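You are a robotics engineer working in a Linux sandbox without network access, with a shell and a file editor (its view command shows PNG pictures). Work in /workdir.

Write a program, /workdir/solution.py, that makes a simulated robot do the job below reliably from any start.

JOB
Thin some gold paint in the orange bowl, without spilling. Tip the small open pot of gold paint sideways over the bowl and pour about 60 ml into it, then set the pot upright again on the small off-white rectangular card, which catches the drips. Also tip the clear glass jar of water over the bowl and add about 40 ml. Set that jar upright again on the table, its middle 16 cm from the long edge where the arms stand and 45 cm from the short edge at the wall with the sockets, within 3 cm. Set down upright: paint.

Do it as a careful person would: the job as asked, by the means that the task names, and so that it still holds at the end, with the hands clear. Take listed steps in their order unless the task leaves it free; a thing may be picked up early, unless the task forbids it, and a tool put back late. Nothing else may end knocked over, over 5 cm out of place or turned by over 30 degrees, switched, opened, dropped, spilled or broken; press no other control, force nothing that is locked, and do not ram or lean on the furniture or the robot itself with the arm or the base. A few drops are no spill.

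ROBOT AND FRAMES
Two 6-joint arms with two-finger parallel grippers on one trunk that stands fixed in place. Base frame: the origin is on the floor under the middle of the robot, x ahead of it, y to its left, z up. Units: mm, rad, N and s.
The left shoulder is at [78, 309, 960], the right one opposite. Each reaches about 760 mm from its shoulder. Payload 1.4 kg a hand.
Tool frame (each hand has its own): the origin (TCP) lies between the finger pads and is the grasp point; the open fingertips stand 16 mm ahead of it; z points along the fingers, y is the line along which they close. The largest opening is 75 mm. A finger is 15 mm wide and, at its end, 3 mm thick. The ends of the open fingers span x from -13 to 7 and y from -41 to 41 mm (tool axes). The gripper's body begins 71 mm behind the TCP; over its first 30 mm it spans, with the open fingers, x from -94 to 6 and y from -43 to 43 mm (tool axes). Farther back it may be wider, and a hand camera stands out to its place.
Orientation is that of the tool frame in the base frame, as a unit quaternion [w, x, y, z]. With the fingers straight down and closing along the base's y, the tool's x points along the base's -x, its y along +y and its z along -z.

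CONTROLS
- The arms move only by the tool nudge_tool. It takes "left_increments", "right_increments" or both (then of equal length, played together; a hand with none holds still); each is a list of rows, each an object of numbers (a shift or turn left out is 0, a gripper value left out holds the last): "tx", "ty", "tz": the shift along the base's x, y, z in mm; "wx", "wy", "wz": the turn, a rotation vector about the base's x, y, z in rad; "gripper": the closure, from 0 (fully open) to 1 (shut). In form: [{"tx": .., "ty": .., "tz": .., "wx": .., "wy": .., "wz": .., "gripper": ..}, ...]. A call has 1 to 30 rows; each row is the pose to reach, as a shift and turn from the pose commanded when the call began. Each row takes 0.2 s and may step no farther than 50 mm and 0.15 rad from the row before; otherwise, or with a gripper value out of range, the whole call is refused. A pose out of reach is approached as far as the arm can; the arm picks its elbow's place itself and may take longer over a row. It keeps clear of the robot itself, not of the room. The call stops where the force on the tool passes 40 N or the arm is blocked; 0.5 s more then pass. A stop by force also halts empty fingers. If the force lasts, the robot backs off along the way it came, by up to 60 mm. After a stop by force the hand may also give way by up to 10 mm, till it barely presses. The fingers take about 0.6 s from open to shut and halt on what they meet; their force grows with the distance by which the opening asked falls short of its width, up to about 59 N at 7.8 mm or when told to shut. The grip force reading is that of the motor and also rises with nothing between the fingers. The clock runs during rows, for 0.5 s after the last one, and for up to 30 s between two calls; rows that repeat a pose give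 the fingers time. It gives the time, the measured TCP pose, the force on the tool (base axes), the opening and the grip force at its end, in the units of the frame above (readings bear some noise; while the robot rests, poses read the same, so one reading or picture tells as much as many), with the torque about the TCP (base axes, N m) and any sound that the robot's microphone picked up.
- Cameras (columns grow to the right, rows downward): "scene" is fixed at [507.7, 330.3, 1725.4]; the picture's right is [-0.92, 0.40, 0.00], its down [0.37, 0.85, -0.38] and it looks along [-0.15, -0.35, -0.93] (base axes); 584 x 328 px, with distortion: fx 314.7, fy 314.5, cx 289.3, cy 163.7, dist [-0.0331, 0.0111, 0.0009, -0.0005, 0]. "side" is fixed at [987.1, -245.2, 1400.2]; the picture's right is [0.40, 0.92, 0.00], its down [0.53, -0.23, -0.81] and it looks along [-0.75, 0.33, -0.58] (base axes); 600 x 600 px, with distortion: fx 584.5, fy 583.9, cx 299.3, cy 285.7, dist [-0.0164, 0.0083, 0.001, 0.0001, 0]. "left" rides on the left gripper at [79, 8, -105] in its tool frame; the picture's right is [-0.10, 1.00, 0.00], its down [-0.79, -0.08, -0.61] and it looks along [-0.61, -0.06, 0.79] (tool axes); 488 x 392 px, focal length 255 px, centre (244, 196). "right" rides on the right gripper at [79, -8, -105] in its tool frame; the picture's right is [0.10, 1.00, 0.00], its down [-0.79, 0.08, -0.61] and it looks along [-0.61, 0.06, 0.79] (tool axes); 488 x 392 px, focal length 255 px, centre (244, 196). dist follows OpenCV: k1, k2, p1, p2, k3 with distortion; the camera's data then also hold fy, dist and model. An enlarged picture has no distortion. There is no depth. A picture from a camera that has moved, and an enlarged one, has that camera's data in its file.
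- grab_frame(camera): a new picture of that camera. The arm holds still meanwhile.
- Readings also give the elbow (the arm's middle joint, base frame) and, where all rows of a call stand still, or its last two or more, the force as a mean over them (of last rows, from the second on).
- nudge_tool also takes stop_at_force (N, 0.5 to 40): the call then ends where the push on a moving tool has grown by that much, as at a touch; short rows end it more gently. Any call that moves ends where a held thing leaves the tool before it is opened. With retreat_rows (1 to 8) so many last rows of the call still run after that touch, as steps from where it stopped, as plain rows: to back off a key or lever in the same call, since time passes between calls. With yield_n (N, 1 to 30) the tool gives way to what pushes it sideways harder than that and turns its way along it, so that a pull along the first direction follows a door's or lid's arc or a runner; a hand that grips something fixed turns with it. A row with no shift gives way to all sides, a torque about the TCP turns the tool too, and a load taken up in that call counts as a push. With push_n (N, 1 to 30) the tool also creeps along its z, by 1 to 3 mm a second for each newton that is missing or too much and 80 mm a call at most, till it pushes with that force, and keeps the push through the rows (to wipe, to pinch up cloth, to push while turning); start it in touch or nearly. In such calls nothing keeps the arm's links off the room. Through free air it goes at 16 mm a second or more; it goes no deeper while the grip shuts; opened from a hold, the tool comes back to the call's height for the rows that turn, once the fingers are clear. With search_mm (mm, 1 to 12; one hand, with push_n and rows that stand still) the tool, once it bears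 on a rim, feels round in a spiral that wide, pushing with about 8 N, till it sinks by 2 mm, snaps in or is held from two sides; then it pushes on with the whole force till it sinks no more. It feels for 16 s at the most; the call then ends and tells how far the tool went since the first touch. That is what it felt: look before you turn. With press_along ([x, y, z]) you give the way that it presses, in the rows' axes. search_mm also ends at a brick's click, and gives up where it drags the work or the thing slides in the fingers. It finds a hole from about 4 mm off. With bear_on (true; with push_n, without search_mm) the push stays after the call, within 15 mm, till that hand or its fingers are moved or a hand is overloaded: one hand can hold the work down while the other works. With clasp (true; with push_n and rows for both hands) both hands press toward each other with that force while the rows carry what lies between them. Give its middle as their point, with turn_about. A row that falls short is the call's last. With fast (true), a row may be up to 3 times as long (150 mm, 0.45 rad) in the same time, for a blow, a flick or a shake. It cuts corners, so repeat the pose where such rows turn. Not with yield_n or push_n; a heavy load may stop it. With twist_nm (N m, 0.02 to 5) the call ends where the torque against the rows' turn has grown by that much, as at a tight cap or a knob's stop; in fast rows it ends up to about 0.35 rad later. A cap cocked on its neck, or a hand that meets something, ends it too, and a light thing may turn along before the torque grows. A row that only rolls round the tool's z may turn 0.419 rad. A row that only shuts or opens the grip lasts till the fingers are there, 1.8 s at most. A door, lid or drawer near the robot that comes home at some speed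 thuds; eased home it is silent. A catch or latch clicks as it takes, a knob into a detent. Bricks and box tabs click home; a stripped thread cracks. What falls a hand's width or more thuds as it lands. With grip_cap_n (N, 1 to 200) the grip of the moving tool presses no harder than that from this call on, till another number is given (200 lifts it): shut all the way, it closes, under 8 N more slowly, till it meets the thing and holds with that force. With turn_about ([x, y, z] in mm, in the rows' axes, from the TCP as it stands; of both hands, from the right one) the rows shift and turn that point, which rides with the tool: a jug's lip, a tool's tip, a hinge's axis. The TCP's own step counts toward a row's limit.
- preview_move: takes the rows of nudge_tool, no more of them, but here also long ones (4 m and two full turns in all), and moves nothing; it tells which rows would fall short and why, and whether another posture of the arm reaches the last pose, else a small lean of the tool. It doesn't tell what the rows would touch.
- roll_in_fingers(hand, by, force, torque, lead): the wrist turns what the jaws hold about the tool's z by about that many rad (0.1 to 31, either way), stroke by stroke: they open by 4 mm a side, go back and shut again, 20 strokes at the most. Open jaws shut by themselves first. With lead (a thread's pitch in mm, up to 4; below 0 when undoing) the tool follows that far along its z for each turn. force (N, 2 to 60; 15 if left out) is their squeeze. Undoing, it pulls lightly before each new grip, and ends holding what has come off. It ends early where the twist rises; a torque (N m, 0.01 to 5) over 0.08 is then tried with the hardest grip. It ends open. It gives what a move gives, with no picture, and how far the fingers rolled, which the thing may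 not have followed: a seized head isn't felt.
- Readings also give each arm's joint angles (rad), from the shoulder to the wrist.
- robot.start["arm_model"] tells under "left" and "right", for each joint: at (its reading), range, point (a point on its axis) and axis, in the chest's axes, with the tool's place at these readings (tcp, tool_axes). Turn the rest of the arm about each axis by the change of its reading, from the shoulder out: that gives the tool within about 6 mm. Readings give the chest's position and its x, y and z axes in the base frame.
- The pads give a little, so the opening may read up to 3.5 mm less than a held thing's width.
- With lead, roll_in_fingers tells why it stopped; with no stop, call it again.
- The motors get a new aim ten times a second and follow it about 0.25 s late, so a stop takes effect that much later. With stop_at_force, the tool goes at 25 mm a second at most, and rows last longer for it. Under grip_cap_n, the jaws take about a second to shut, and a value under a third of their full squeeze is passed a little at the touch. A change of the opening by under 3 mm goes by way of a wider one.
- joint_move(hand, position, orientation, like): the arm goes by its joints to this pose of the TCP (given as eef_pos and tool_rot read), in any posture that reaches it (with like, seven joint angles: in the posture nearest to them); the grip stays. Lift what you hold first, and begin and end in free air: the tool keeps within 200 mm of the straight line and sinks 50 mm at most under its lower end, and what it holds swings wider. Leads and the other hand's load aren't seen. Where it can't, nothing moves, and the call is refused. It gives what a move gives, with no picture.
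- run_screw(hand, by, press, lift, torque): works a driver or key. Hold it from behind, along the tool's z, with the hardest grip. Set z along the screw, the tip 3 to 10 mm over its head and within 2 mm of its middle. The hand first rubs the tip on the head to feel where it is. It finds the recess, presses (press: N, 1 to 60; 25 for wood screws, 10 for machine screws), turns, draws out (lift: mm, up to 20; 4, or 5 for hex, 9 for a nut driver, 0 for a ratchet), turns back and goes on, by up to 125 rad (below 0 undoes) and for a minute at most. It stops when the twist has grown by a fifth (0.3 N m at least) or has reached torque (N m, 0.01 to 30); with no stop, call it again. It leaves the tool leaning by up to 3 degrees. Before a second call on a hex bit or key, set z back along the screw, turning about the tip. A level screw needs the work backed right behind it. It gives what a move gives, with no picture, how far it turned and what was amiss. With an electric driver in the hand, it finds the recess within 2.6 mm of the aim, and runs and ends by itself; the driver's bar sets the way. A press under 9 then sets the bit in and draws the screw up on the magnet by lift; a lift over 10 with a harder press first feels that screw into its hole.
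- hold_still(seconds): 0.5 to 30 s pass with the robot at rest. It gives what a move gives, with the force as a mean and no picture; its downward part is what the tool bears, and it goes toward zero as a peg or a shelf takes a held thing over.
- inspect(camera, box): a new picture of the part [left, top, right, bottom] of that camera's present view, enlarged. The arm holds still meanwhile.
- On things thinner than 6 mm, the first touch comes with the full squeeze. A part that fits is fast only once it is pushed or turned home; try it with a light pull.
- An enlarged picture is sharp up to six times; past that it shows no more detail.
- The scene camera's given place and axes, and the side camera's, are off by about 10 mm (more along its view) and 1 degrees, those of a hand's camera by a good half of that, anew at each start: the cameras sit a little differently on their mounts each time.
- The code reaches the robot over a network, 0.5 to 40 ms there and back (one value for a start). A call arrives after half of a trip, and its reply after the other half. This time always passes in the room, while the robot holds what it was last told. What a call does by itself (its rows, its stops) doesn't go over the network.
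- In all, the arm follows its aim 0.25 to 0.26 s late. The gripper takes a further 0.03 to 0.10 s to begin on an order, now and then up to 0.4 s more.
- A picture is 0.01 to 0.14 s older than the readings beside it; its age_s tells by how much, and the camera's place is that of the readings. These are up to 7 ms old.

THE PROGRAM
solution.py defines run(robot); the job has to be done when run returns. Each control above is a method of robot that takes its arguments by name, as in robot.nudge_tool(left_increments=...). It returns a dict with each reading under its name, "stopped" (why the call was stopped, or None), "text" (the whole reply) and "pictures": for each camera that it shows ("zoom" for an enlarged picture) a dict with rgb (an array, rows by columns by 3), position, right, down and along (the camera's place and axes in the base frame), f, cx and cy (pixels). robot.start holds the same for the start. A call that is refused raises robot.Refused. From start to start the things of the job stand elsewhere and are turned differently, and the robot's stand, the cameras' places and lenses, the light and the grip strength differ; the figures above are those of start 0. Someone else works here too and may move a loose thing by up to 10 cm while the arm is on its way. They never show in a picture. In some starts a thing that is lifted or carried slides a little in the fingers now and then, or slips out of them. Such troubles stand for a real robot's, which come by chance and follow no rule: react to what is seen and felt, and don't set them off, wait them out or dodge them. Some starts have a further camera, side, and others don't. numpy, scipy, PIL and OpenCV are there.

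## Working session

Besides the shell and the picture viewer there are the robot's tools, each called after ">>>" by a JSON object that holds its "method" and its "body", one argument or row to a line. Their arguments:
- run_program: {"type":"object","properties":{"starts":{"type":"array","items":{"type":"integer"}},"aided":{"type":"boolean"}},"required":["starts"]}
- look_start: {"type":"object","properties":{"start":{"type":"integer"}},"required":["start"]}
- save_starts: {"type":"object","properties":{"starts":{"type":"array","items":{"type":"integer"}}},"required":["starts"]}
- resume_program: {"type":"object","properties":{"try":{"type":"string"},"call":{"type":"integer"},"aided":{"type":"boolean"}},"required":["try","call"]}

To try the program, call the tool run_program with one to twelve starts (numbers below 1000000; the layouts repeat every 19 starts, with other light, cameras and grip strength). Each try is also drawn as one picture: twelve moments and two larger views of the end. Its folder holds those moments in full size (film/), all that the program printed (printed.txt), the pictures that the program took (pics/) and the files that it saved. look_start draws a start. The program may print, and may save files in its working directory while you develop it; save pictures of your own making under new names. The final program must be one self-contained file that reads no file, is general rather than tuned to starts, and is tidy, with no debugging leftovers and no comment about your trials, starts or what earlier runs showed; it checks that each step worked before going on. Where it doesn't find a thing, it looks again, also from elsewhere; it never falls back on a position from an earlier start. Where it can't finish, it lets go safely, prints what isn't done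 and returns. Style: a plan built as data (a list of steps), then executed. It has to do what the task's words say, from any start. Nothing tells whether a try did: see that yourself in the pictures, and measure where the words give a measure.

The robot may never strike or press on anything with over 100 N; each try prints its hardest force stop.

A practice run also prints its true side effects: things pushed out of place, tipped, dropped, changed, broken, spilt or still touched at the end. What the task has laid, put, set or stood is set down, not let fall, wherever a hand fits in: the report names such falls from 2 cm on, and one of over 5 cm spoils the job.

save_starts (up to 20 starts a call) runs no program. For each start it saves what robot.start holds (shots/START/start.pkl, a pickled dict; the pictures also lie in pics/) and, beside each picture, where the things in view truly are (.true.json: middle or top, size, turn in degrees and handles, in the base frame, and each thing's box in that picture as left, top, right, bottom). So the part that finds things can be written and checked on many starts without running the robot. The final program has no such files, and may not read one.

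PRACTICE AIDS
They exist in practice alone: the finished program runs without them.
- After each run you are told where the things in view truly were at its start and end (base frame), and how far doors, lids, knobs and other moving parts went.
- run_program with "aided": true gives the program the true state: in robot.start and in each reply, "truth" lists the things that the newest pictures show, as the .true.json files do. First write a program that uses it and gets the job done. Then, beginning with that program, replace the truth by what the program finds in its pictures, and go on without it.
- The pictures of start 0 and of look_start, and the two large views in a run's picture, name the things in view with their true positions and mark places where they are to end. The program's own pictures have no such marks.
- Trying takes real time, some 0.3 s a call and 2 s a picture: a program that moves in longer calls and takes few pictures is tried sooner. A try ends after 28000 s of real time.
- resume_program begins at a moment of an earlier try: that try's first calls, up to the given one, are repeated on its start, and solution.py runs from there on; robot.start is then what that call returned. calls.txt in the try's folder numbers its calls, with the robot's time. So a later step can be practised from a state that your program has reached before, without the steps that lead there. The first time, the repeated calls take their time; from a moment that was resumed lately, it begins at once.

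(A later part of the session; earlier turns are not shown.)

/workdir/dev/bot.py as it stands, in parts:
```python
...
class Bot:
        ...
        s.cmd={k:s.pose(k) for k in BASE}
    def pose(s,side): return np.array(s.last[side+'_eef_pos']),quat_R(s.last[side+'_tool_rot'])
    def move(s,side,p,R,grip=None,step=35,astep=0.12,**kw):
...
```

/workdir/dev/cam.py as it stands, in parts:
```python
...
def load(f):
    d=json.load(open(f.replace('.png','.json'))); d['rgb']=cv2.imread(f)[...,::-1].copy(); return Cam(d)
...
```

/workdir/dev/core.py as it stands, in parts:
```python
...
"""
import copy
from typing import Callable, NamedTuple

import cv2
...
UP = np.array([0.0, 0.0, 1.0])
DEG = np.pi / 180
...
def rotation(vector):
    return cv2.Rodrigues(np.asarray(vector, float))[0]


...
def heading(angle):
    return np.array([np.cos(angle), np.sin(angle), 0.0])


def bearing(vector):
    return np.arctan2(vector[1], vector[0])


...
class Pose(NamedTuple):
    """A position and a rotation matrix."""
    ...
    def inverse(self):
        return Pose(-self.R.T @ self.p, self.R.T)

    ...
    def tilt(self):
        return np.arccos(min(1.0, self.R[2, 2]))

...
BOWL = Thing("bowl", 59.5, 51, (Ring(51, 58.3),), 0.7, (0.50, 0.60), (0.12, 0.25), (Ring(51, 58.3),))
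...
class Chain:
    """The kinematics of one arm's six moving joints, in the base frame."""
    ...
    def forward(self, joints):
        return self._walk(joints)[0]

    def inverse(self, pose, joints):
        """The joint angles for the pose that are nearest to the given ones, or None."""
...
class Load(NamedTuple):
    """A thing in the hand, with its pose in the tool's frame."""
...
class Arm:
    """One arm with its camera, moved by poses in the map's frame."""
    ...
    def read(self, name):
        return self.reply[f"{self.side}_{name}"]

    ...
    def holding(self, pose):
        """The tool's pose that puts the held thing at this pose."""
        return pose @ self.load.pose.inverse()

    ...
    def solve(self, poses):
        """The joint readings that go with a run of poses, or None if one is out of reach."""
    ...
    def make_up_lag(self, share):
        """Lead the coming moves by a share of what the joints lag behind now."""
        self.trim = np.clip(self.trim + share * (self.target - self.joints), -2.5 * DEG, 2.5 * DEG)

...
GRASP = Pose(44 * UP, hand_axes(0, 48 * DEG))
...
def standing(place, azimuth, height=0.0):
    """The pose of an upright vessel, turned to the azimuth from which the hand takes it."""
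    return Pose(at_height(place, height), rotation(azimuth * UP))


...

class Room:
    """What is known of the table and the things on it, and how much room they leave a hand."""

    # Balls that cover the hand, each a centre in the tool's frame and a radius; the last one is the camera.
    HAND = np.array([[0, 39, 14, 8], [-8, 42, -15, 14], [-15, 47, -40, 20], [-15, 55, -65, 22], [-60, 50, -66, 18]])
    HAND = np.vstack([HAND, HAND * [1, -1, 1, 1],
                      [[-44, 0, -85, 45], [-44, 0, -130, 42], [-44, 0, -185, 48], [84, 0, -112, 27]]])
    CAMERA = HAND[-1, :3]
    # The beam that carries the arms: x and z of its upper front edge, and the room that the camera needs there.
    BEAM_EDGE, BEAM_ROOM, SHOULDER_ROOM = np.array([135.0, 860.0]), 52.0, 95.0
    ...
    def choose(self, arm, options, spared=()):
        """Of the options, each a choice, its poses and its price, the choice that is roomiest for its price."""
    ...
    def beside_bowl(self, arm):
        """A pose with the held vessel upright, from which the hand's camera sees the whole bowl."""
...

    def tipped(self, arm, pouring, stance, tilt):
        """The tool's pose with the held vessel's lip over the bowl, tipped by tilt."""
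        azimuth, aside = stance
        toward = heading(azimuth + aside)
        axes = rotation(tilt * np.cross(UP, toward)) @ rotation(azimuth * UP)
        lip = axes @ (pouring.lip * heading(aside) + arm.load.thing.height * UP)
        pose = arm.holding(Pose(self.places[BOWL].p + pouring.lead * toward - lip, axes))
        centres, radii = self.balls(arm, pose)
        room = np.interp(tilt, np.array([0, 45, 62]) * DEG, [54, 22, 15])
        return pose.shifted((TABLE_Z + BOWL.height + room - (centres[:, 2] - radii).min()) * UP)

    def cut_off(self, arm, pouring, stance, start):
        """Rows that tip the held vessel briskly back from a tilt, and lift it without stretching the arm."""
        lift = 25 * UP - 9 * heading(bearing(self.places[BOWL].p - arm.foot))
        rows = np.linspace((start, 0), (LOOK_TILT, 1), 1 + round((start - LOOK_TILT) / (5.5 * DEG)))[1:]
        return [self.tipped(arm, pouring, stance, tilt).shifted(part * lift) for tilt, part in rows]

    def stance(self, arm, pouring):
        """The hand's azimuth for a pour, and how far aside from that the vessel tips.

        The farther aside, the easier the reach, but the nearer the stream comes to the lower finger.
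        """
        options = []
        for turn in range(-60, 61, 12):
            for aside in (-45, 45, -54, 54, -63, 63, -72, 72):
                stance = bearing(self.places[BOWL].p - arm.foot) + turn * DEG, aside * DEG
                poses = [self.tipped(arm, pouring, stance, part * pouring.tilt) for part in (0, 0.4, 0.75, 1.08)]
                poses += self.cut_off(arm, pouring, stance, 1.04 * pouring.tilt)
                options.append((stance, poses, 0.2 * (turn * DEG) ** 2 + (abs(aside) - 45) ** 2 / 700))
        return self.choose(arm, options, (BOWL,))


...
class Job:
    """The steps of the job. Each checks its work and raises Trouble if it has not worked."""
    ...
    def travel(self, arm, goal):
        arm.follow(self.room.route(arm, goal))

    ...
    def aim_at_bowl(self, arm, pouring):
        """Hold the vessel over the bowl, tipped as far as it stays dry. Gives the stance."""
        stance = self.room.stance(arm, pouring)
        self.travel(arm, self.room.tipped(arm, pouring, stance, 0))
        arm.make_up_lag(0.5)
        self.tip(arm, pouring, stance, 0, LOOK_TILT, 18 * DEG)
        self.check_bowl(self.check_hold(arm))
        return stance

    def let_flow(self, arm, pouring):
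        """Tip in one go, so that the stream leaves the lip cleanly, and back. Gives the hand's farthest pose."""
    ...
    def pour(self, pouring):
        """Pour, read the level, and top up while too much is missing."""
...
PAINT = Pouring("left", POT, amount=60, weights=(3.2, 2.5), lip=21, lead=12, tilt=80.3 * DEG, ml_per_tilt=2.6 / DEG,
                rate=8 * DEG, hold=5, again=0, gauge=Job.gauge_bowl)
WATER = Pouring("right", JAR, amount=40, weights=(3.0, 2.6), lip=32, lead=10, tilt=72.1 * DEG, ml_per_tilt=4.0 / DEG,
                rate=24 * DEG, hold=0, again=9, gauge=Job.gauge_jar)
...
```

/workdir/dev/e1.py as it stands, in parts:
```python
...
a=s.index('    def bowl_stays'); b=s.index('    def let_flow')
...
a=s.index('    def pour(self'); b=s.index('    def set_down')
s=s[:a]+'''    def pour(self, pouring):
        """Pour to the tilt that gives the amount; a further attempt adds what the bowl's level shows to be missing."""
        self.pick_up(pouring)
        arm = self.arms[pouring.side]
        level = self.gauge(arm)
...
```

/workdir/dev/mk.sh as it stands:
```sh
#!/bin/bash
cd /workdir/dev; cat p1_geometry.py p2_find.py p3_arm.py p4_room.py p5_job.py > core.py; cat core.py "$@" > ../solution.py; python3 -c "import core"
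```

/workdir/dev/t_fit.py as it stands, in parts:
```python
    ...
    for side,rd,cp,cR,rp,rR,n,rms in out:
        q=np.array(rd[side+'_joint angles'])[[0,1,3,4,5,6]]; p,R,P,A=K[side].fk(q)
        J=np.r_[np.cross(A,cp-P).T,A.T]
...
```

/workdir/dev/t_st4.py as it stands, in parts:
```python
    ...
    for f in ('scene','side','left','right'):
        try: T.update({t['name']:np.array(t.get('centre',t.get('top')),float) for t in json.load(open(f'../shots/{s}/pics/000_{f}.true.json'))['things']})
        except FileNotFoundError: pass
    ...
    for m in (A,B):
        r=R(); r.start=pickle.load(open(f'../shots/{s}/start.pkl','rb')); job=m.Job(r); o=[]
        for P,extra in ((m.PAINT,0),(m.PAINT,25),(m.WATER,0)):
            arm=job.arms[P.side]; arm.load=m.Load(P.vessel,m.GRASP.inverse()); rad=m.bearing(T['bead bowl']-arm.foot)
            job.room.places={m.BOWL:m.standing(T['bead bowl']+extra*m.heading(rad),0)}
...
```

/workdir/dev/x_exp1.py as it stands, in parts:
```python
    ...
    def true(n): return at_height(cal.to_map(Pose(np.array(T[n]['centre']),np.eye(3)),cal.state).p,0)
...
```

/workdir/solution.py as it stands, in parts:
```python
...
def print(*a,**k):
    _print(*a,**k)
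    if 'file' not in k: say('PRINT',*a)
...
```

```bash
cd /workdir/runs; awk '/held by the neck/{c++} c>=1' 056_start193/log.txt | cut -c1-170 | grep -v "fit spot.*12 \[" | head -120
```

```text
  49  60.9 PRINT held by the neck, gap 43.4
  50  60.9   stance [-20.8  63. ] radial -45
  56  65.8   move l 14 [ 513. -162.  909.] err [-0.   0.8  9.5] lat 0.6 [-0.4 -0.1 -0.6] F [-10.6, 13.5, -5.1] 43.7
  56  65.8 PRINT Trouble in the step 'neck': the paint pot has slipped in the fingers.
  56  65.8 RECOVER
  58  68.0   move l 3 [ 513. -161.  909.] err [-0.1  2.1  1.9] lat 1.8 [-0.   0.1 -0. ] F [-3.2, 4.7, -3.7] 43.7
  58  68.0   azimuth -26 radial -26
  62  72.7   move l 15 [508.  78. 865.] err [-0.7 -1.3  7.8] lat -1.7 [-0.  -0.3  0.3] F [-0.5, -0.3, 0.1] 43.7
  64  74.7   move l 7 [510.  78. 846.] err [ 0.6 -1.5  6.9] lat -1.3 [-0.1 -0.5  0.2] F [1.0, -0.1, -0.4] 43.7
  65  76.2   move l 5 [511.  79. 830.] err [1.2 0.2 2.7] lat 0.7 [-0.1 -0.1  0. ] F [0.0, -0.3, -0.2] 43.7
  66  77.5   move l 4 [510.  80. 828.] err [0.8 0.1 1.1] lat 0.4 [-0.3 -0.3 -0. ] F [-1.5, 0.0, 2.7] 43.7
  67  78.9   grip 0.0 74.8 0.1 [509.4  79.3 827.1]
  69  81.6   move l 11 [462. 102. 875.] err [ 2.1 -2.1 -1.8] lat -0.9 [0.1 0.1 0.1] F [2.4, -1.7, -1.5] 74.8
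  72  85.6   move l 8 [443. 105. 943.] err [-1.1  1.7  2.2] lat 1.1 [-0.3 -0.6 -0. ] F [-4.0, 2.5, -1.8] 74.8
  73  85.6 look 13 pour>pick_up>locate>look_down 8 True gap 74.8
  73  85.6   fit spot ['paint pot'] 21 [-7.3  1.3  0. ] 0.67
  73  85.6   azimuth -26 radial -26
  75  88.8   move l 8 [452. 105. 859.] err [-0.7 -1.   0.1] lat -1.2 [-0.1  0.2  0.1] F [1.9, -1.5, 0.4] 74.8
  75  88.8 look 14 pour>pick_up 9 True gap 74.8
  75  88.8   fit glimpse ['paint pot'] 21 [-1.1  0.   0. ] 0.74
  76  91.0   move l 7 [465.  97. 829.] err [-3.8 -0.3  2.2] lat -1.9 [ 0.   0.3 -0.1] F [-4.4, 0.9, 1.9] 74.8
  77  91.0 look 15 pour>pick_up 10 True gap 74.8
  77  91.0   fit glimpse ['paint pot'] 21 [ 2.1 -2.3  0. ] 0.77
  78  92.7   move l 5 [482.  89. 812.] err [-1.9 -0.1 -0.3] lat -0.9 [-0.1  0.1 -0.1] F [-5.8, 2.6, 2.1] 74.8
  79  92.7 look 16 pour>pick_up 11 True gap 74.8
  79  92.7   fit glimpse ['paint pot'] 21 [-2.1  0.1  0. ] 0.9
  80  94.6   move l 6 [501.  80. 794.] err [-1.5  0.2 -0.8] lat -0.4 [-0.1  0.3 -0.1] F [-4.0, 0.4, 3.1] 74.8
  81  95.9   grip 1.0 59.0 53.8 [501.7  79.8 794.2]
  82  95.9 look 17 pour>pick_up>check_hold 12 True gap 59.0 ves [502.3  79.6 792.9] 0.0 [([498.0, 88.0, 793.0], 0)]
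  82  95.9   SLIDE drop -0.6 turn 0.5 tilt 0.5 z 793.5
  83  97.5   move l 4 [502.  79. 795.] err [-0.9 -0.6  0.6] lat -0.9 [ 0.   0.1 -0.1] F [-1.7, 1.7, -2.5] 59.0
  85  99.7 STOPPED nudge_tool stopped in row 8 (left hand): the held thing left the tool; the commanded pose is now the measured one "74.9\nright_grasp_force: 0.0\nright_
  85  99.7 PRINT Trouble in the step 'pour 60 ml of paint into the bowl': the left arm stopped short: stopped in row 8 (left hand): the held thing left the tool; the comm
  85  99.7 RECOVER
  86 102.0   move l 4 [509.  76. 881.] err [ 0.3  0.8 -0.3] lat 0.8 [-0.1 -0.1  0.1] F [-0.9, 0.2, -0.7] 0.0
  87 103.5   grip 0.0 75.1 0.0 [507.   76.6 879. ]
  88 106.3   move l 11 [457. 101. 925.] err [ 1.3 -0.2 -2.4] lat 0.4 [ 0.  -0.1  0.2] F [4.2, -2.4, 0.3] 75.1
  89 110.2   move l 8 [445.  99. 941.] err [-3.2  1.5  0.1] lat 0.0 [-0.1  0.1  0.1] F [-4.3, 2.3, -1.5] 75.1
  90 110.2 look 19 pour>pick_up>locate>look_down 13 True gap 75.1
  90 110.2   fit spot ['paint pot'] 21 [-17.8   8.6   0. ] 0.64
  90 110.2   azimuth -27 radial -27
  91 113.5   move l 8 [444. 106. 857.] err [-1.2 -1.3 -2. ] lat -1.6 [0.2 0.5 0. ] F [5.0, -3.1, -1.7] 75.1
  92 113.5 look 20 pour>pick_up 14 True gap 75.1
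  92 113.5   fit glimpse ['paint pot'] 21 [1.2 0.2 0. ] 0.69
  93 115.7   move l 7 [457. 100. 827.] err [-5.5  0.5 -0.7] lat -1.9 [ 0.3  0.7 -0. ] F [-3.0, 0.7, 1.7] 75.1
  93 115.7 look 21 pour>pick_up 15 True gap 75.1
  93 115.7   fit glimpse ['paint pot'] 21 [ 0.7 -1.5  0. ] 0.76
  94 117.4   move l 5 [475.  92. 812.] err [-2.1  0.4 -1. ] lat -0.5 [-0.1  0.1  0. ] F [-3.5, 1.8, 1.5] 75.1
  95 117.4 look 22 pour>pick_up 16 True gap 75.1
  95 117.4   fit glimpse ['paint pot'] 21 [ 0.2 -1.1  0. ] 0.9
  96 119.3   move l 6 [495.  82. 794.] err [-0.2 -0.2 -0.1] lat -0.3 [-0.1  0.  -0.1] F [-3.1, 1.1, 0.3] 75.1
  97 120.7   grip 1.0 57.5 53.9 [495.4  81.9 794.1]
  97 120.7 look 23 pour>pick_up>check_hold 17 True gap 57.5 ves [495.1  82.3 792.6] 0.0 [([491.0, 90.0, 793.0], 0)]
  98 120.7   SLIDE drop -0.8 turn 0.5 tilt 0.5 z 793.4
  99 122.2   move l 4 [495.  81. 794.] err [ 0.7 -1.   1.4] lat -0.6 [-0.1 -0.3 -0. ] F [0.7, 0.1, -2.4] 57.5
 100 124.4   move l 8 [490.  84. 863.] err [ -4.9   2.4 -10.1] lat 0.3 [0.4 1.1 0.1] F [-0.7, -0.2, -4.9] 57.5
 101 124.4 look 25 pour>pick_up>check_hold 18 True gap 57.5 ves [489.7  84.6 862.2] 1.3 [([485.0, 93.0, 862.0], 2)]
 101 124.4   SLIDE drop -0.0 turn -0.0 tilt 1.3 z 862.2
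 103 127.2   move l 7 [498. -54. 879.] err [-3.4  1.4  6.4] lat 0.6 [-0.4  0.1 -0.6] F [-3.9, 4.6, -3.3] 57.5
 104 127.2 look 27 pour>gauge_bowl>check_hold 19 True gap 57.5 ves [497.4 -53.6 878.4] 0.1 [([493.0, -46.0, 878.0], 0)]
 104 127.2   SLIDE drop -0.0 turn -0.0 tilt 0.1 z 878.4
 104 127.2   fit gauge_bowl ['bowl'] 6 [-2.3  1.7  0. ] 0.96
 105 127.2   stance [-20.8  63. ] radial -45
 107 131.0   move l 8 [ 512. -161.  907.] err [-0.4  2.   9.3] lat 1.5 [-0.5 -0.1  0.3] F [-0.3, 0.7, -0.1] 57.3
 111 134.3   move l 14 [ 493. -179.  877.] err [-2.5  0.   2.1] lat -1.6 [ 0.6 -0.7 -0.4] F [-11.4, 9.5, -2.5] 57.3
 112 134.3 look 29 pour>let_flow>aim_at_bowl>check_hold 20 True gap 57.3 ves [ 491.4 -178.9  874.8] 43.8 [([485.0, -174.0, 872.0], 41)]
 113 134.3   SLIDE drop 3.8 turn 5.5 tilt 41.5 z 872.0
 113 134.3   fit spot ['bowl'] 21 [0.2 0.2 0. ] 0.98
 113 134.3 PRINT Trouble in the step 'pour 60 ml of paint into the bowl': the left arm cannot reach a pose.
 113 134.3 RECOVER
 114 135.6 PRINT Trouble in the step 'recover': the left arm cannot reach a pose.
 122 140.2   move l 16 [472. -65. 884.] err [-2.7 -0.9  7.1] lat -0.7 [-0.8  0.2 -0.4] F [1.0, -1.3, -1.2] 57.3
 124 140.2 look 31 pour>gauge_bowl>check_hold 21 True gap 57.3 ves [472.4 -65.4 880.4] 1.1 [([469.0, -58.0, 880.0], 1)]
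 125 140.2   SLIDE drop -0.4 turn 0.5 tilt 1.1 z 880.8
 125 140.2   fit gauge_bowl ['bowl'] 6 [-4.3  1.7  0. ] 0.97
 125 140.2 PRINT Trouble in the step 'pour 60 ml of paint into the bowl': the left arm has no room.
 125 140.2 RECOVER
 129 143.2   move l 3 [472. -65. 884.] err [-1.4  0.8  6.4] lat 0.8 [-0.8 -0.1 -0. ] F [-1.8, 1.7, -2.1] 57.3
 133 146.2   move l 7 [473. -66. 888.] err [-1.5 -2.4 12.1] lat -2.4 [-0.9 -0.2 -0.2] F [-0.3, 0.8, -0.6] 57.3
 133 146.2 look 33 pour>gauge_bowl>check_hold 22 True gap 57.3 ves [472.8 -66.5 884.6] 1.1 [([469.0, -59.0, 884.0], 1)]
 134 146.2   SLIDE drop 0.8 turn -1.0 tilt 1.3 z 883.8
 134 146.2   fit gauge_bowl ['bowl'] 6 [-3.4  1.3  0. ] 0.97
 135 146.2 PRINT Trouble in the step 'pour 60 ml of paint into the bowl': the left arm has no room.
 135 146.2 RECOVER
 137 149.1   move l 3 [471. -66. 881.] err [-2.  -0.1  4.1] lat 0.0 [-0.7  0.4 -0.1] F [-3.2, 4.3, -1.8] 57.3
 138 152.1   move l 7 [473. -66. 885.] err [-1.3 -2.2  7.2] lat -2.1 [-0.9 -0.  -0.3] F [1.1, -2.5, 0.7] 57.3
 139 152.1 look 35 pour>gauge_bowl>check_hold 23 True gap 57.3 ves [471.9 -67.  879.9] 1.0 [([468.0, -60.0, 880.0], 1)]
 140 152.1   SLIDE drop -0.6 turn 0.5 tilt 1.1 z 880.5
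 140 152.1   fit gauge_bowl ['bowl'] 6 [-3.   1.7  0. ] 0.97
 140 152.1 PRINT Trouble in the step 'pour 60 ml of paint into the bowl': the left arm has no room.
 140 152.1 RECOVER
 142 155.1   move l 3 [471. -66. 883.] err [-2.1 -0.1  5.8] lat 0.0 [-0.7 -0.1 -0.2] F [-3.2, 4.0, -3.1] 57.3
 144 158.1   move l 7 [472. -66. 889.] err [-2.1 -2.1 12.3] lat -2.0 [-0.8 -0.2 -0.3] F [-1.8, 0.6, 0.1] 57.5
 145 158.1 look 37 pour>gauge_bowl>check_hold 24 True gap 57.5 ves [471.5 -66.6 885.1] 0.9 [([468.0, -59.0, 884.0], 3)]
 145 158.1   SLIDE drop 0.8 turn 0.5 tilt 1.1 z 884.2
 145 158.1   fit gauge_bowl ['bowl'] 6 [-3.4  1.9  0. ] 0.96
 146 158.1 PRINT Trouble in the step 'pour 60 ml of paint into the bowl': the left arm has no room.
 146 158.1 RECOVER
 147 161.0   move l 3 [471. -66. 887.] err [-1.1 -0.3 10.2] lat -0.2 [-0.7 -0.5 -0.1] F [-2.2, 1.9, -2.0] 57.5
 148 162.0   azimuth -26 radial -26
 150 164.8   move l 8 [507.  81. 822.] err [-2.6  1.3 -5.3] lat 0.3 [0.4 1.1 0.4] F [5.1, -2.9, -3.5] 57.5
 151 166.1   move l 4 [511.  79. 819.] err [ 1.6 -0.2  9.3] lat 0.2 [-0.1 -0.5  0.2] F [-1.3, 1.1, -0.2] 57.5
 152 167.8   move l 6 [510.  79. 801.] err [ 0.1 -0.5  3.6] lat -0.5 [-0.  -0.3  0.1] F [0.3, -0.1, 0.1] 57.5
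 153 169.2   move l 4 [509.  80. 799.] err [-0.3  0.8  1.2] lat 0.5 [ 0.1 -0.2 -0. ] F [2.4, 0.1, 3.2] 57.5
 153 170.9   grip 0.0 75.0 0.0 [508.9  80.3 798.5]
 154 173.6   move l 11 [465. 101. 850.] err [ 0.4 -1.4 -4.9] lat -0.9 [ 0.1 -0.  -0.1] F [3.6, -1.2, -0.9] 75.0
 158 181.2   move l 32 [ 231.  504. 1018.] err [ 0.8  0.6 -1.6] lat -0.3 [-0.2  0.2 -0.1] F [-0.1, -0.3, -0.5] 75.0
 158 181.2 PRINT Not done: pour 60 ml of paint into the bowl; set the paint pot on the card; take the left hand away; find the bowl for the water; pick up the water jar; 
 158 181.2 END [ 485.9 -294.2  750. ] scale 0.993 [ 0.   0.   0.   0.4 -0.3  0. ] {'water jar': array([ 387.5, -252.6]), 'card': array([548.1, 244.9]), 'bowl': array([ 51
```

```bash
cd /workdir/runs; for s in 200 198; do echo == $s; grep -A14 "held by the neck" 056_start$s/log.txt | cut -c1-160 | grep -v "fit spot.*12 \["; done
```

```text
== 200
  43  59.5 PRINT held by the neck, gap 57.8
  43  59.5   stance [-67.3 -45. ] radial -43
  44  62.5   move l 11 [448. -50. 905.] err [0.6 4.1 5.9] lat 2.1 [ 0.2 -0.2  0.7] F [-5.4, 3.5, -2.7] 57.8
  47  65.8   move l 14 [456. -35. 877.] err [-1.2 -3.   3.5] lat 0.2 [-1.5  0.3 -0.2] F [-1.9, 2.4, -1.1] 57.8
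  47  65.8 look 13 aim_at_bowl>check_hold 8 True gap 57.8 ves [455.1 -34.6 877.9] 43.4 [([472.0, -19.0, 858.0], 43)]
  48  65.8   SLIDE drop 22.2 turn 0.5 tilt 43.1 z 861.7
  48  65.8 PRINT Trouble in the step 'neck': the paint pot has slipped in the fingers.
  48  65.8 RECOVER
  51  69.9   move l 11 [460. -23. 891.] err [-0.8 -0.5 -4.8] lat -1.0 [ 1.1  0.5 -0.2] F [4.4, -3.6, -2.3] 57.5
  51  69.9   azimuth -27 radial -27
  54  73.3   move l 14 [482.  80. 854.] err [-0.3 -1.8  8.1] lat -1.7 [-0.1 -0.3 -0.4] F [0.8, -0.7, 0.0] 57.5
  55  75.3   move l 7 [484.  81. 834.] err [ 0.7 -1.5  6.3] lat -1.0 [-0.2 -0.1 -0.1] F [-0.6, -0.8, -0.2] 57.5
  57  76.8   move l 5 [484.  81. 820.] err [ 1.  -1.6  4.4] lat -1.0 [-0.4 -0.4 -0.1] F [0.3, -1.2, 0.9] 57.5
  58  78.2   move l 4 [485.  81. 820.] err [ 1.6 -0.8  3.5] lat -0.0 [-0.5 -0.7 -0. ] F [-3.4, 0.5, 3.1] 57.5
  59  80.4   grip 0.0 74.8 0.0 [484.4  80.2 820.1]
--
 158 219.8 PRINT held by the neck, gap 70.0
 158 219.8   stance [44.1 45. ] radial 32
 161 223.9   move r 17 [441. -86. 895.] err [-2.9 -4.6 -2.8] lat -1.3 [-0.5  0.8 -1.2] F [-2.3, -1.3, -4.4] 70.0
 163 227.3   move r 14 [447. -99. 882.] err [4.2 6.8 4.3] lat -1.7 [ 3.  -1.2  0.2] F [-4.3, -1.9, -1.1] 70.0
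 164 227.3 look 49 aim_at_bowl>check_hold 11 True gap 70.0 ves [448.  -97.7 882.8] 41.9 [([463.0, -114.0, 854.0], 42)]
 165 227.3   SLIDE drop 34.6 turn -1.5 tilt 42.9 z 857.0
 165 227.3 PRINT Trouble in the step 'neck': the water jar has slipped in the fingers.
 165 227.3 RECOVER
 172 232.4   move r 11 [ 444. -124.  898.] err [-3.  -1.8 -8.7] lat 0.1 [-1.   1.6 -0.4] F [3.1, 2.5, -3.0] 70.0
 172 232.4   azimuth -17 radial -1
 175 236.6   move r 18 [ 402. -307.  856.] err [-1.3  0.1 -1. ] lat -0.3 [0.2 0.6 0.1] F [-0.1, 0.2, -0.4] 69.9
 177 238.2   move r 5 [ 402. -307.  838.] err [-0.6  0.2 -0.7] lat 0.0 [ 0.2  0.7 -0.1] F [-0.6, 0.5, 0.2] 69.9
 178 239.5   move r 4 [ 410. -308.  835.] err [8.  0.1 7.6] lat 2.2 [-0.  -2.  -0.3] F [-1.1, 0.0, 3.3] 69.9
 179 240.9   move r 4 [ 410. -307.  834.] err [ 7.4 -0.4  6.8] lat 1.6 [-0.2 -2.3 -0.3] F [0.0, 0.5, 4.1] 69.9
 180 242.2   grip 0.0 75.1 0.0 [ 408.4 -308.2  833.2]
== 198
  42  56.7 PRINT held by the neck, gap 44.0
  42  56.7   stance [-41.3  45. ] radial -53
  44  59.8   move l 12 [320. -58. 895.] err [ 0.3  2.5 -2.9] lat 1.9 [ 0.5  0.4 -0.1] F [2.4, -3.5, -2.0] 44.0
  44  59.8 PRINT Trouble in the step 'neck': the paint pot has slipped in the fingers.
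  44  59.8 RECOVER
  45  62.0   move l 3 [318. -55. 900.] err [-2.   3.5 -7.7] lat 0.9 [ 1.   0.6 -0.1] F [-0.4, 0.2, -5.2] 44.0
  45  62.0   azimuth -26 radial -26
  48  65.5   move l 15 [476.  93. 864.] err [ 0.9 -0.9  7.1] lat -0.2 [ 0.1 -0.3  0.1] F [0.2, -1.7, -0.8] 44.0
  48  67.3   move l 6 [477.  93. 844.] err [ 1.2 -0.6  4.9] lat 0.2 [ 0.2 -0.3  0.1] F [0.4, -0.3, -0.2] 44.0
  49  68.8   move l 5 [476.  93. 829.] err [ 0.6 -0.6  2.6] lat -0.2 [ 0.2 -0.1  0.1] F [-0.2, -1.0, 0.3] 44.0
  50  70.2   move l 4 [476.  94. 828.] err [ 0.4 -0.1  1.5] lat 0.2 [-0.2 -0.5  0. ] F [-2.3, 1.4, 2.2] 43.9
  51  71.5   grip 0.0 75.2 0.0 [475.9  93.4 828.2]
  52  74.2   move l 11 [429. 117. 877.] err [ 3.7 -2.1 -1.1] lat -0.1 [-0.1 -0.5 -0.1] F [3.6, -2.0, -0.5] 75.2
  53  78.0   move l 8 [412. 117. 940.] err [0.  0.4 0.1] lat 0.3 [-0.3 -0.3 -0.4] F [-3.0, 3.1, -0.8] 75.2
  54  78.0 look 13 pour>pick_up>locate>look_down 8 True gap 75.2
--
 132 185.2 PRINT held by the neck, gap 70.8
 132 185.2   stance [53.9 45. ] radial 42
 134 188.1   move r 9 [324. -87. 894.] err [-5.5 -4.4 -4. ] lat 2.0 [-0.9  1.5  0.2] F [-2.2, -3.0, -2.6] 70.8
 136 191.4   move r 14 [336. -97. 882.] err [2.5 8.5 3.1] lat -0.5 [ 3.  -0.8 -0.1] F [-1.4, -2.5, -2.3] 70.8
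 137 191.4 look 41 aim_at_bowl>check_hold 11 True gap 70.8 ves [336.3 -95.1 882.4] 42.3 [([340.0, -118.0, 853.0], 42)]
 137 191.4   SLIDE drop 38.4 turn 1.0 tilt 41.7 z 854.0
 137 191.4 PRINT Trouble in the step 'neck': the water jar has slipped in the fingers.
 137 191.4 RECOVER
 143 196.5   move r 11 [ 338. -123.  908.] err [-3.2 -1.6 -3.8] lat 1.2 [-1.2  1.2  0.2] F [2.1, 1.4, -3.4] 70.8
 143 196.5   azimuth 58 radial 18
 145 199.7   move r 11 [ 331. -215.  862.] err [ 0.2 -1.1  0.5] lat -0.7 [-0.9  0.7 -0.8] F [0.4, 0.5, -0.4] 70.8
 146 201.3   move r 5 [ 330. -216.  844.] err [-0.8 -1.2 -0. ] lat 0.0 [-0.5  0.5 -0.3] F [0.1, 0.7, -1.3] 70.8
 146 202.6   move r 4 [ 330. -215.  832.] err [-0.2 -1.2  0.3] lat -0.4 [-0.   0.  -0.2] F [-0.5, 0.3, 0.8] 70.8
 147 204.0   move r 4 [ 330. -215.  832.] err [-0.4 -1.   0.1] lat -0.2 [-0.1 -0.1 -0. ] F [0.9, -1.8, 2.2] 70.8
 148 206.1   grip 0.0 74.8 0.1 [ 330.  -214.7  831.9]
```

```bash
cd /workdir/dev; python3 - <<'E'
def sub(f,a,b):
    s=open(f).read(); assert s.count(a)==1,(f,a,s.count(a)); open(f,'w').write(s.replace(a,b))
sub('p4_room.py','''class Room:
''','''class Stance(NamedTuple):
    """The hand's azimuth for a pour, how far aside from that the vessel tips, and how far it is drawn toward the arm."""
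    azimuth: float
    aside: float
    short: float


class Room:
''')
sub('p4_room.py','''    def tipped(self, arm, pouring, stance, tilt):
        """The tool's pose with the held vessel's lip over the bowl, tipped by tilt."""
        azimuth, aside = stance
        toward = heading(azimuth + aside)
''','''    def tipped(self, arm, pouring, stance, tilt):
        """The tool's pose with the held vessel's lip over the bowl, tipped by tilt."""
        azimuth, aside, short = stance
        bowl, toward = self.places[BOWL].p, heading(azimuth + aside)
        aim = bowl + pouring.lead * toward + short * heading(bearing(arm.foot - bowl))
''')
sub('p4_room.py','Pose(self.places[BOWL].p + pouring.lead * toward - lip, axes)','Pose(aim - lip, axes)')
s=open('p4_room.py').read(); i=s.index('    def stance(self')
s=s[:i]+'''    def stance(self, arm, pouring):
        """The best stance for a pour.

        Tipping farther aside eases the reach, but brings the stream nearer to the lower finger; staying short eases
        it too, but brings the stream nearer to the bowl's wall.
        """
        options = []
        for turn, aside, short in product(range(-60, 61, 12), (-45, 45, -54, 54, -63, 63, -72, 72), (0, 12, 24)):
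            stance = Stance(bearing(self.places[BOWL].p - arm.foot) + turn * DEG, aside * DEG, short)
            poses = [self.tipped(arm, pouring, stance, part * pouring.tilt) for part in (0, 0.4, 0.75, 1.08)]
            poses += self.cut_off(arm, pouring, stance, 1.04 * pouring.tilt)
            options.append((stance, poses, 0.2 * (turn * DEG) ** 2 + (abs(aside) - 45) ** 2 / 700 + short ** 2 / 1200))
        return self.choose(arm, options, (BOWL,))
'''
open('p4_room.py','w').write(s)
sub('p1_geometry.py','import copy\n','import copy\nfrom itertools import product\n')
sub('p5_job.py','''stance, 0))
        arm.make_up_lag(0.5)''','''stance, 0))
        self.check_hold(arm)
        arm.make_up_lag(0.5)''')
E
./mk.sh; awk 'length>120{print FILENAME": "FNR": "length}' ../solution.py
cat > t_st5.py <<'E'
import pickle,json,time,sys,numpy as np
from core import *
from multiprocessing import Pool
class R: pass
def put(a,q):
    full=np.zeros(7); full[Chain.JOINTS]=q; a.reply=dict(a.reply); a.reply[a.side+'_joint angles']=full; p=a.chain.forward(q); a.reply[a.side+'_eef_pos']=p.p; x,y,z,w=Rotation.from_matrix(p.R).as_quat(); a.reply[a.side+'_tool_rot']=[w,x,y,z]; a.target=q
Arm.follow_joints=lambda a,path,weight=None:put(a,path[-1]); Arm.wait=lambda a,s:None; Arm.grips=lambda a,t:True; Job.check_bowl=lambda j,v:None
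def check_hold(j,a):
    j.n+=1
    if j.n==j.when:
        v,p=a.load; pads=p.inverse().p; Rr=rotation([0,-j.turn*DEG,0]); a.load=Load(v,p@Pose(pads-Rr@pads-4*UP,Rr))
Job.check_hold=check_hold
_st=Room.stance
def st(r,a,p):
    t=time.process_time(); s=_st(r,a,p); r.said.append('%.0f/%.0f/%.0f'%((s[0]-bearing(r.places[BOWL].p-a.foot))/DEG,s[1]/DEG,s[2])); r.t=time.process_time()-t; return s
Room.stance=st
def one(s):
    cv2.setNumThreads(1); T={}
    for f in ('scene','side','left','right'):
        try: T.update({t['name']:np.array(t.get('centre',t.get('top')),float) for t in json.load(open(f'../shots/{s}/pics/000_{f}.true.json'))['things']})
        except FileNotFoundError: pass
    o=[];tm=0
    for P,extra,when,turn in ((WATER,0,0,0),(PAINT,0,0,0),(PAINT,12,0,0),(PAINT,12,1,6),(PAINT,12,2,9),(PAINT,35,0,0)):
        r=R(); r.start=pickle.load(open(f'../shots/{s}/start.pkl','rb')); job=Job(r); job.n,job.when,job.turn=0,when,turn; room=job.room; room.said=[]; room.t=0
        arm=job.arms[P.side]; arm.load=Load(P.vessel,GRASP.inverse()); rad=bearing(T['bead bowl']-arm.foot)
        room.places={BOWL:standing(T['bead bowl']+extra*heading(rad),0)}
        put(arm,arm.solve([arm.holding(standing(arm.foot+420*heading(rad),rad,80))])[0])
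        for k in range(3):
            try: job.travel(arm,room.beside_bowl(arm)); job.let_flow(arm,P); job.travel(arm,room.beside_bowl(arm)); break
            except Trouble as e:
                import traceback; room.said.append('!'+[f.name for f in traceback.extract_tb(e.__traceback__) if f.name not in('follow','go','choose')][-1])
        else: room.said=['FAIL']
        o.append(' '.join(room.said)); tm=max(tm,room.t)
    return s,o,tm
with Pool(4) as p:
    for s,o,t in p.imap(one,range(19)): print(s,' | '.join(o),'%.1fs'%t,flush=True)
E
python3 t_st5.py
```

```text
../solution.py: 904: 121
0 0/45/0 | -24/-45/0 | -24/-45/0 | -24/-45/0 | -24/-45/0 | -24/-45/0 0.3s
1 -24/-45/0 | 36/45/0 | 24/54/0 | 24/54/0 !tip 36/54/0 | 24/54/0 !tip 36/54/12 | 36/54/0 0.7s
2 12/45/0 | -12/-45/0 | -24/-45/0 | -24/-45/0 | -24/-45/0 | -24/-45/0 0.3s
3 -12/-45/0 | 36/54/12 | 24/63/0 | 24/63/0 !tip 24/63/24 | FAIL | 24/63/24 1.3s
4 -12/-45/0 | -36/-45/0 | -36/-45/0 | -36/-45/0 | -36/-45/0 !let_flow 48/45/0 | 36/45/0 0.4s
5 12/45/0 | -24/-45/0 | 24/45/0 | 24/45/0 | 24/45/0 | 24/45/0 0.3s
6 -12/-45/0 | 36/45/0 | 36/45/0 | 36/45/0 !tip -48/-45/0 | 36/45/0 !let_flow -48/-45/0 | 48/45/0 0.5s
7 12/45/0 | -24/-45/0 | -24/-45/0 | -24/-45/0 | -24/-45/0 | -24/-45/0 0.3s
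8 12/45/0 | -12/-45/0 | -12/-45/0 | -12/-45/0 | -12/-45/0 !tip -24/-45/0 | -24/-45/0 0.3s
9 12/45/0 | -24/-45/0 | -24/-45/0 | -24/-45/0 !tip -36/-45/0 | -24/-45/0 !let_flow -36/-45/0 | -36/-45/0 0.4s
10 12/45/0 | -24/-45/0 | -24/-45/0 | -24/-45/0 !let_flow -36/-45/0 | -24/-45/0 !let_flow -36/-45/0 | -36/-45/0 0.4s
11 -12/-45/0 | 24/45/0 | -36/-45/0 | -36/-45/0 | -36/-45/0 | -36/-45/0 0.4s
12 -24/-45/0 | 24/45/0 | 24/45/0 | 24/45/0 !tip -36/-45/0 | 24/45/0 !let_flow -36/-45/0 | -36/-45/0 0.4s
13 12/45/0 | -24/-45/0 | -24/-45/0 | -24/-45/0 | -24/-45/0 !tip 36/45/0 | -24/-45/0 0.4s
14 -12/-45/0 | -24/-45/0 | -24/-45/0 | -24/-45/0 | -24/-45/0 | -24/-45/0 0.3s
15 12/45/0 | -36/-45/0 | 48/45/0 | 48/45/0 !tip -36/-54/0 | 48/45/0 !tip -36/-54/12 | -36/-54/0 0.7s
16 -24/-45/0 | 36/54/0 | 36/54/12 | 36/54/12 !tip -24/-63/12 | 36/54/12 !tip -24/-63/24 | 24/63/12 1.4s
17 -12/-45/0 | 24/45/0 | -24/-45/0 | -24/-45/0 | -24/-45/0 !tip 36/45/0 | -24/-45/0 0.4s
18 36/45/0 | 36/54/12 | 24/63/0 | 24/63/0 !tip 24/63/24 | FAIL | 24/63/24 1.4s
```

```bash
cd /workdir/dev; ls; cat mk.sh; wc -l p*.py; awk 'length>120{print FILENAME": "FNR}' p*.py
```

```text
bot.py
cam.py
cases.py
core.py
d_log.py
e1.py
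e10.py
e2.py
e3.py
e4.py
e5.py
e6.py
e7.py
e8.py
e9.py
ed.py
kin.py
lg.py
log.txt
mk.sh
mk_held.py
mk_jars.py
mk_pots.py
mk_tops.py
mont.py
p1_geometry.py
p2_find.py
p3_arm.py
p4_room.py
p5_job.py
probe_rows.pkl
reg.py
res.sh
slides.py
t_18.py
t_200.py
t_a.py
t_app.py
t_app2.py
t_aside.py
t_b5.py
t_b6.py
t_bench.py
t_bowls.py
t_close.py
t_col.py
t_e2.py
t_edge.py
t_end.py
t_fg.py
t_fit.py
t_g.py
t_glimpse.py
t_hand.py
t_hoop.py
t_hoop10.py
t_hoop11.py
t_hoop2.py
t_hoop3.py
t_hoop4.py
t_hoop5.py
t_hoop6.py
t_hoop7.py
t_hoop8.py
t_hoop9.py
t_hough.py
t_jarend.py
t_jl.py
t_late.py
t_lens.py
t_lev.py
t_level.py
t_met.py
t_met2.py
t_met3.py
t_mix.py
t_model.py
t_pale.py
t_pc.py
t_pl.py
t_pl2.py
t_plan.py
t_probe.py
t_probe2.py
t_pud.py
t_pud2.py
t_pv.py
t_reg.py
t_remeasure.py
t_remeasure2.py
t_res.py
t_rim.py
t_s1.py
t_s10.py
t_s2.py
t_s3.py
t_s4.py
t_s5.py
t_s6.py
t_s7.py
t_s8.py
t_s9.py
t_scene.py
t_sl.py
t_slide.py
t_slide0.py
t_slide1.py
t_slide2.py
t_slide3.py
t_st2.py
t_st3.py
t_st4.py
t_st5.py
t_stance.py
t_there.py
t_there2.py
t_tips.py
t_un.py
t_v.py
t_vol.py
t_vol2.py
t_vol3.py
t_wall.py
t_wall2.py
t_wl.py
t_wl2.py
t_z.py
t_z2.py
w_watch.py
walls.py
wl.pkl
x_base.py
x_collect.py
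x_content.py
x_dry.py
x_dump.py
x_exp1.py
x_moved.py
x_moved2.py
x_neck.py
x_paint.py
x_probe.py
x_res.py
x_rim.py
x_table.py
x_under.py
x_v.py
x_watch.py
x_water.py
x_which.py
#!/bin/bash
cd /workdir/dev; cat p1_geometry.py p2_find.py p3_arm.py p4_room.py p5_job.py > core.py; cat core.py "$@" > ../solution.py; python3 -c "import core" 
  290 p1_geometry.py
  262 p2_find.py
  331 p3_arm.py
  162 p4_room.py
  435 p5_job.py
 1480 total
p4_room.py: 21
```

```bash
cd /workdir/dev; cat p4_room.py
```

```text
# ---------------------------------------------------------------- choosing poses

GRASP = Pose(44 * UP, hand_axes(0, 48 * DEG))
CARRY_HEIGHT = 80.0
LOOK_TILT, BRINK_TILT = 45 * DEG, 52 * DEG


def standing(place, azimuth, height=0.0):
    """The pose of an upright vessel, turned to the azimuth from which the hand takes it."""
    return Pose(at_height(place, height), rotation(azimuth * UP))


def backed(pose, distance):
    """The tool's pose drawn back along its fingers."""
    return pose.shifted(-distance * pose.R[:, 2])


class Stance(NamedTuple):
    """The hand's azimuth for a pour, how far aside from that the vessel tips, and how far it is drawn toward the arm."""
    azimuth: float
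    aside: float
    short: float


class Room:
    """What is known of the table and the things on it, and how much room they leave a hand."""

    # Balls that cover the hand, each a centre in the tool's frame and a radius; the last one is the camera.
    HAND = np.array([[0, 39, 14, 8], [-8, 42, -15, 14], [-15, 47, -40, 20], [-15, 55, -65, 22], [-60, 50, -66, 18]])
    HAND = np.vstack([HAND, HAND * [1, -1, 1, 1],
                      [[-44, 0, -85, 45], [-44, 0, -130, 42], [-44, 0, -185, 48], [84, 0, -112, 27]]])
    CAMERA = HAND[-1, :3]
    # The beam that carries the arms: x and z of its upper front edge, and the room that the camera needs there.
    BEAM_EDGE, BEAM_ROOM, SHOULDER_ROOM = np.array([135.0, 860.0]), 52.0, 95.0

    def __init__(self):
        self.places = {}
        self.front = None
        self.wall = None

    def spots(self, near=None, reach=0.0):
        """Places where a thing may stand, all or those within reach of a place."""
        spots = plane_grid(TableMap.CORNER, np.array(TableMap.SHAPE) // 4, step=4).reshape(-1, 3)
        depth = (spots - self.front.point) @ self.front.inward
        spots = spots[(depth > 5) & (depth < 400)]
        return spots if near is None else spots[np.linalg.norm(spots - at_height(near, 0), axis=1) < reach]

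    @staticmethod
    def balls(arm, pose):
        """Centres and radii of balls that cover the hand and what it holds."""
        held = np.zeros((0, 3)) if arm.load is None else arm.load.pose.apply(arm.load.thing.hull())
        return pose.apply(np.vstack([Room.HAND[:, :3], held])), np.r_[Room.HAND[:, 3], np.zeros(len(held))]

    def clearance(self, arm, pose, joints, spared):
        """The least room that the arm has at this pose: to things, the wall, the robot's body and its joints' ends."""
        camera = arm.chain.forward(joints).apply(self.CAMERA)
        gaps = [2 + 200 * max(arm.chain.margin(joints), 0),
                np.linalg.norm(np.maximum(camera[[0, 2]] - self.BEAM_EDGE, 0)) - self.BEAM_ROOM,
                np.linalg.norm((camera - arm.foot)[:2]) - self.SHOULDER_ROOM]
        centres, radii = self.balls(arm, pose)
        if self.wall is not None:
            gaps.append(((centres - self.wall.point) @ self.wall.inward - radii).min())
        for thing, place in self.places.items():
            if thing not in spared:
                aside = np.linalg.norm((centres - place.p)[:, :2], axis=1) - thing.radius
                above = centres[:, 2] - TABLE_Z - thing.height
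                gaps.append((np.hypot(aside.clip(0), above.clip(0)) - radii).min())
        return min(gaps)

    def choose(self, arm, options, spared=()):
        """Of the options, each a choice, its poses and its price, the choice that is roomiest for its price."""
        best, least = None, np.inf
        for choice, poses, price in sorted(options, key=lambda option: option[2]):
            path = arm.solve(poses) if price < least else None
            if path is not None:
                room = min(self.clearance(arm, pose, joints, (CARD, *spared)) for pose, joints in zip(poses, path))
                if room > 1 and np.exp(-room / 15) + price < least:
                    best, least = choice, np.exp(-room / 15) + price
        if best is None:
            raise Trouble(f"the {arm.side} arm has no room")
        return best

    def route(self, arm, goal):
        """Rows to the goal: straight there, or up, across and down."""
        start = arm.pose
        options = []
        for price, extra in ((0, None), (0.03, 0), (0.06, 35), (0.09, 75)):
            corners = [start, goal]
            if extra is not None:
                top = max(start.p[2], goal.p[2]) + extra
                corners[1:1] = [end.shifted((top - end.p[2]) * UP) for end in corners if top > end.p[2] + 1]
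            rows = [row for a, b in zip(corners, corners[1:]) for row in arm.between(a, b)]
            options.append((rows, [row for row in rows if np.linalg.norm(row.p - start.p) > 15] or rows[-1:], price))
        return self.choose(arm, options)

    def overlook(self, arm, place):
        """A pose from which the empty hand's camera looks down on the place, clear of the fingers."""
        options = []
        for pitch in (0, 9, 18, 28, 38):
            for turn in (0, -25, 25):
                axes = hand_axes(bearing(place - arm.foot) + turn * DEG, pitch * DEG)
                pose = Pose(at_height(place, 40) - axes @ (arm.lens.p + 285 * np.array([-0.34, 0, 0.94])), axes)
                options.append((pose, [pose], abs(pitch - 16) / 150 + abs(turn) / 250))
        return self.choose(arm, options)

    def grasp_azimuth(self, arm, vessel, place, grasp):
        """The side from which the hand best takes the vessel at a place, or leaves it there."""
        options = []
        for turn in range(-80, 81, 8):
            azimuth = bearing(place - arm.foot) + turn * DEG
            pose = standing(place, azimuth) @ grasp
            poses = [backed(pose, 75).shifted(50 * UP), backed(pose, 75), backed(pose, 35), pose,
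                     pose.shifted(CARRY_HEIGHT * UP)]
            options.append((azimuth, poses, 0.25 * (turn * DEG) ** 2))
        beneath = [thing for thing, pose in self.places.items() if apart(pose.p, place) < thing.radius / 2]
        return self.choose(arm, options, (vessel, *beneath))

    def beside_bowl(self, arm):
        """A pose with the held vessel upright, from which the hand's camera sees the whole bowl."""
        bowl, options = self.places[BOWL].p, []
        for turn in range(-48, 49, 16):
            for side in (-1, 1):
                azimuth = bearing(bowl - arm.foot) + turn * DEG
                pose = arm.holding(standing(bowl + rotation(azimuth * UP) @ [-40, 95 * side, 0], azimuth, CARRY_HEIGHT))
                way = arm.pose.offset_to(pose)
                price = np.linalg.norm(way[:3]) / 1500 + np.linalg.norm(way[3:]) / 6 + apart(pose.p, arm.foot) / 600
                options.append((pose, [pose], price))
        return self.choose(arm, options)

    def tipped(self, arm, pouring, stance, tilt):
        """The tool's pose with the held vessel's lip over the bowl, tipped by tilt."""
        azimuth, aside, short = stance
        bowl, toward = self.places[BOWL].p, heading(azimuth + aside)
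        aim = bowl + pouring.lead * toward + short * heading(bearing(arm.foot - bowl))
        axes = rotation(tilt * np.cross(UP, toward)) @ rotation(azimuth * UP)
        lip = axes @ (pouring.lip * heading(aside) + arm.load.thing.height * UP)
        pose = arm.holding(Pose(aim - lip, axes))
        centres, radii = self.balls(arm, pose)
        room = np.interp(tilt, np.array([0, 45, 62]) * DEG, [54, 22, 15])
        return pose.shifted((TABLE_Z + BOWL.height + room - (centres[:, 2] - radii).min()) * UP)

    def cut_off(self, arm, pouring, stance, start):
        """Rows that tip the held vessel briskly back from a tilt, and lift it without stretching the arm."""
        lift = 25 * UP - 9 * heading(bearing(self.places[BOWL].p - arm.foot))
        rows = np.linspace((start, 0), (LOOK_TILT, 1), 1 + round((start - LOOK_TILT) / (5.5 * DEG)))[1:]
        return [self.tipped(arm, pouring, stance, tilt).shifted(part * lift) for tilt, part in rows]

    def stance(self, arm, pouring):
        """The best stance for a pour.

        Tipping farther aside eases the reach, but brings the stream nearer to the lower finger; staying short eases
        it too, but brings the stream nearer to the bowl's wall.
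        """
        options = []
        for turn, aside, short in product(range(-60, 61, 12), (-45, 45, -54, 54, -63, 63, -72, 72), (0, 12, 24)):
            stance = Stance(bearing(self.places[BOWL].p - arm.foot) + turn * DEG, aside * DEG, short)
            poses = [self.tipped(arm, pouring, stance, part * pouring.tilt) for part in (0, 0.4, 0.75, 1.08)]
            poses += self.cut_off(arm, pouring, stance, 1.04 * pouring.tilt)
            options.append((stance, poses, 0.2 * (turn * DEG) ** 2 + (abs(aside) - 45) ** 2 / 700 + short ** 2 / 1200))
        return self.choose(arm, options, (BOWL,))
```

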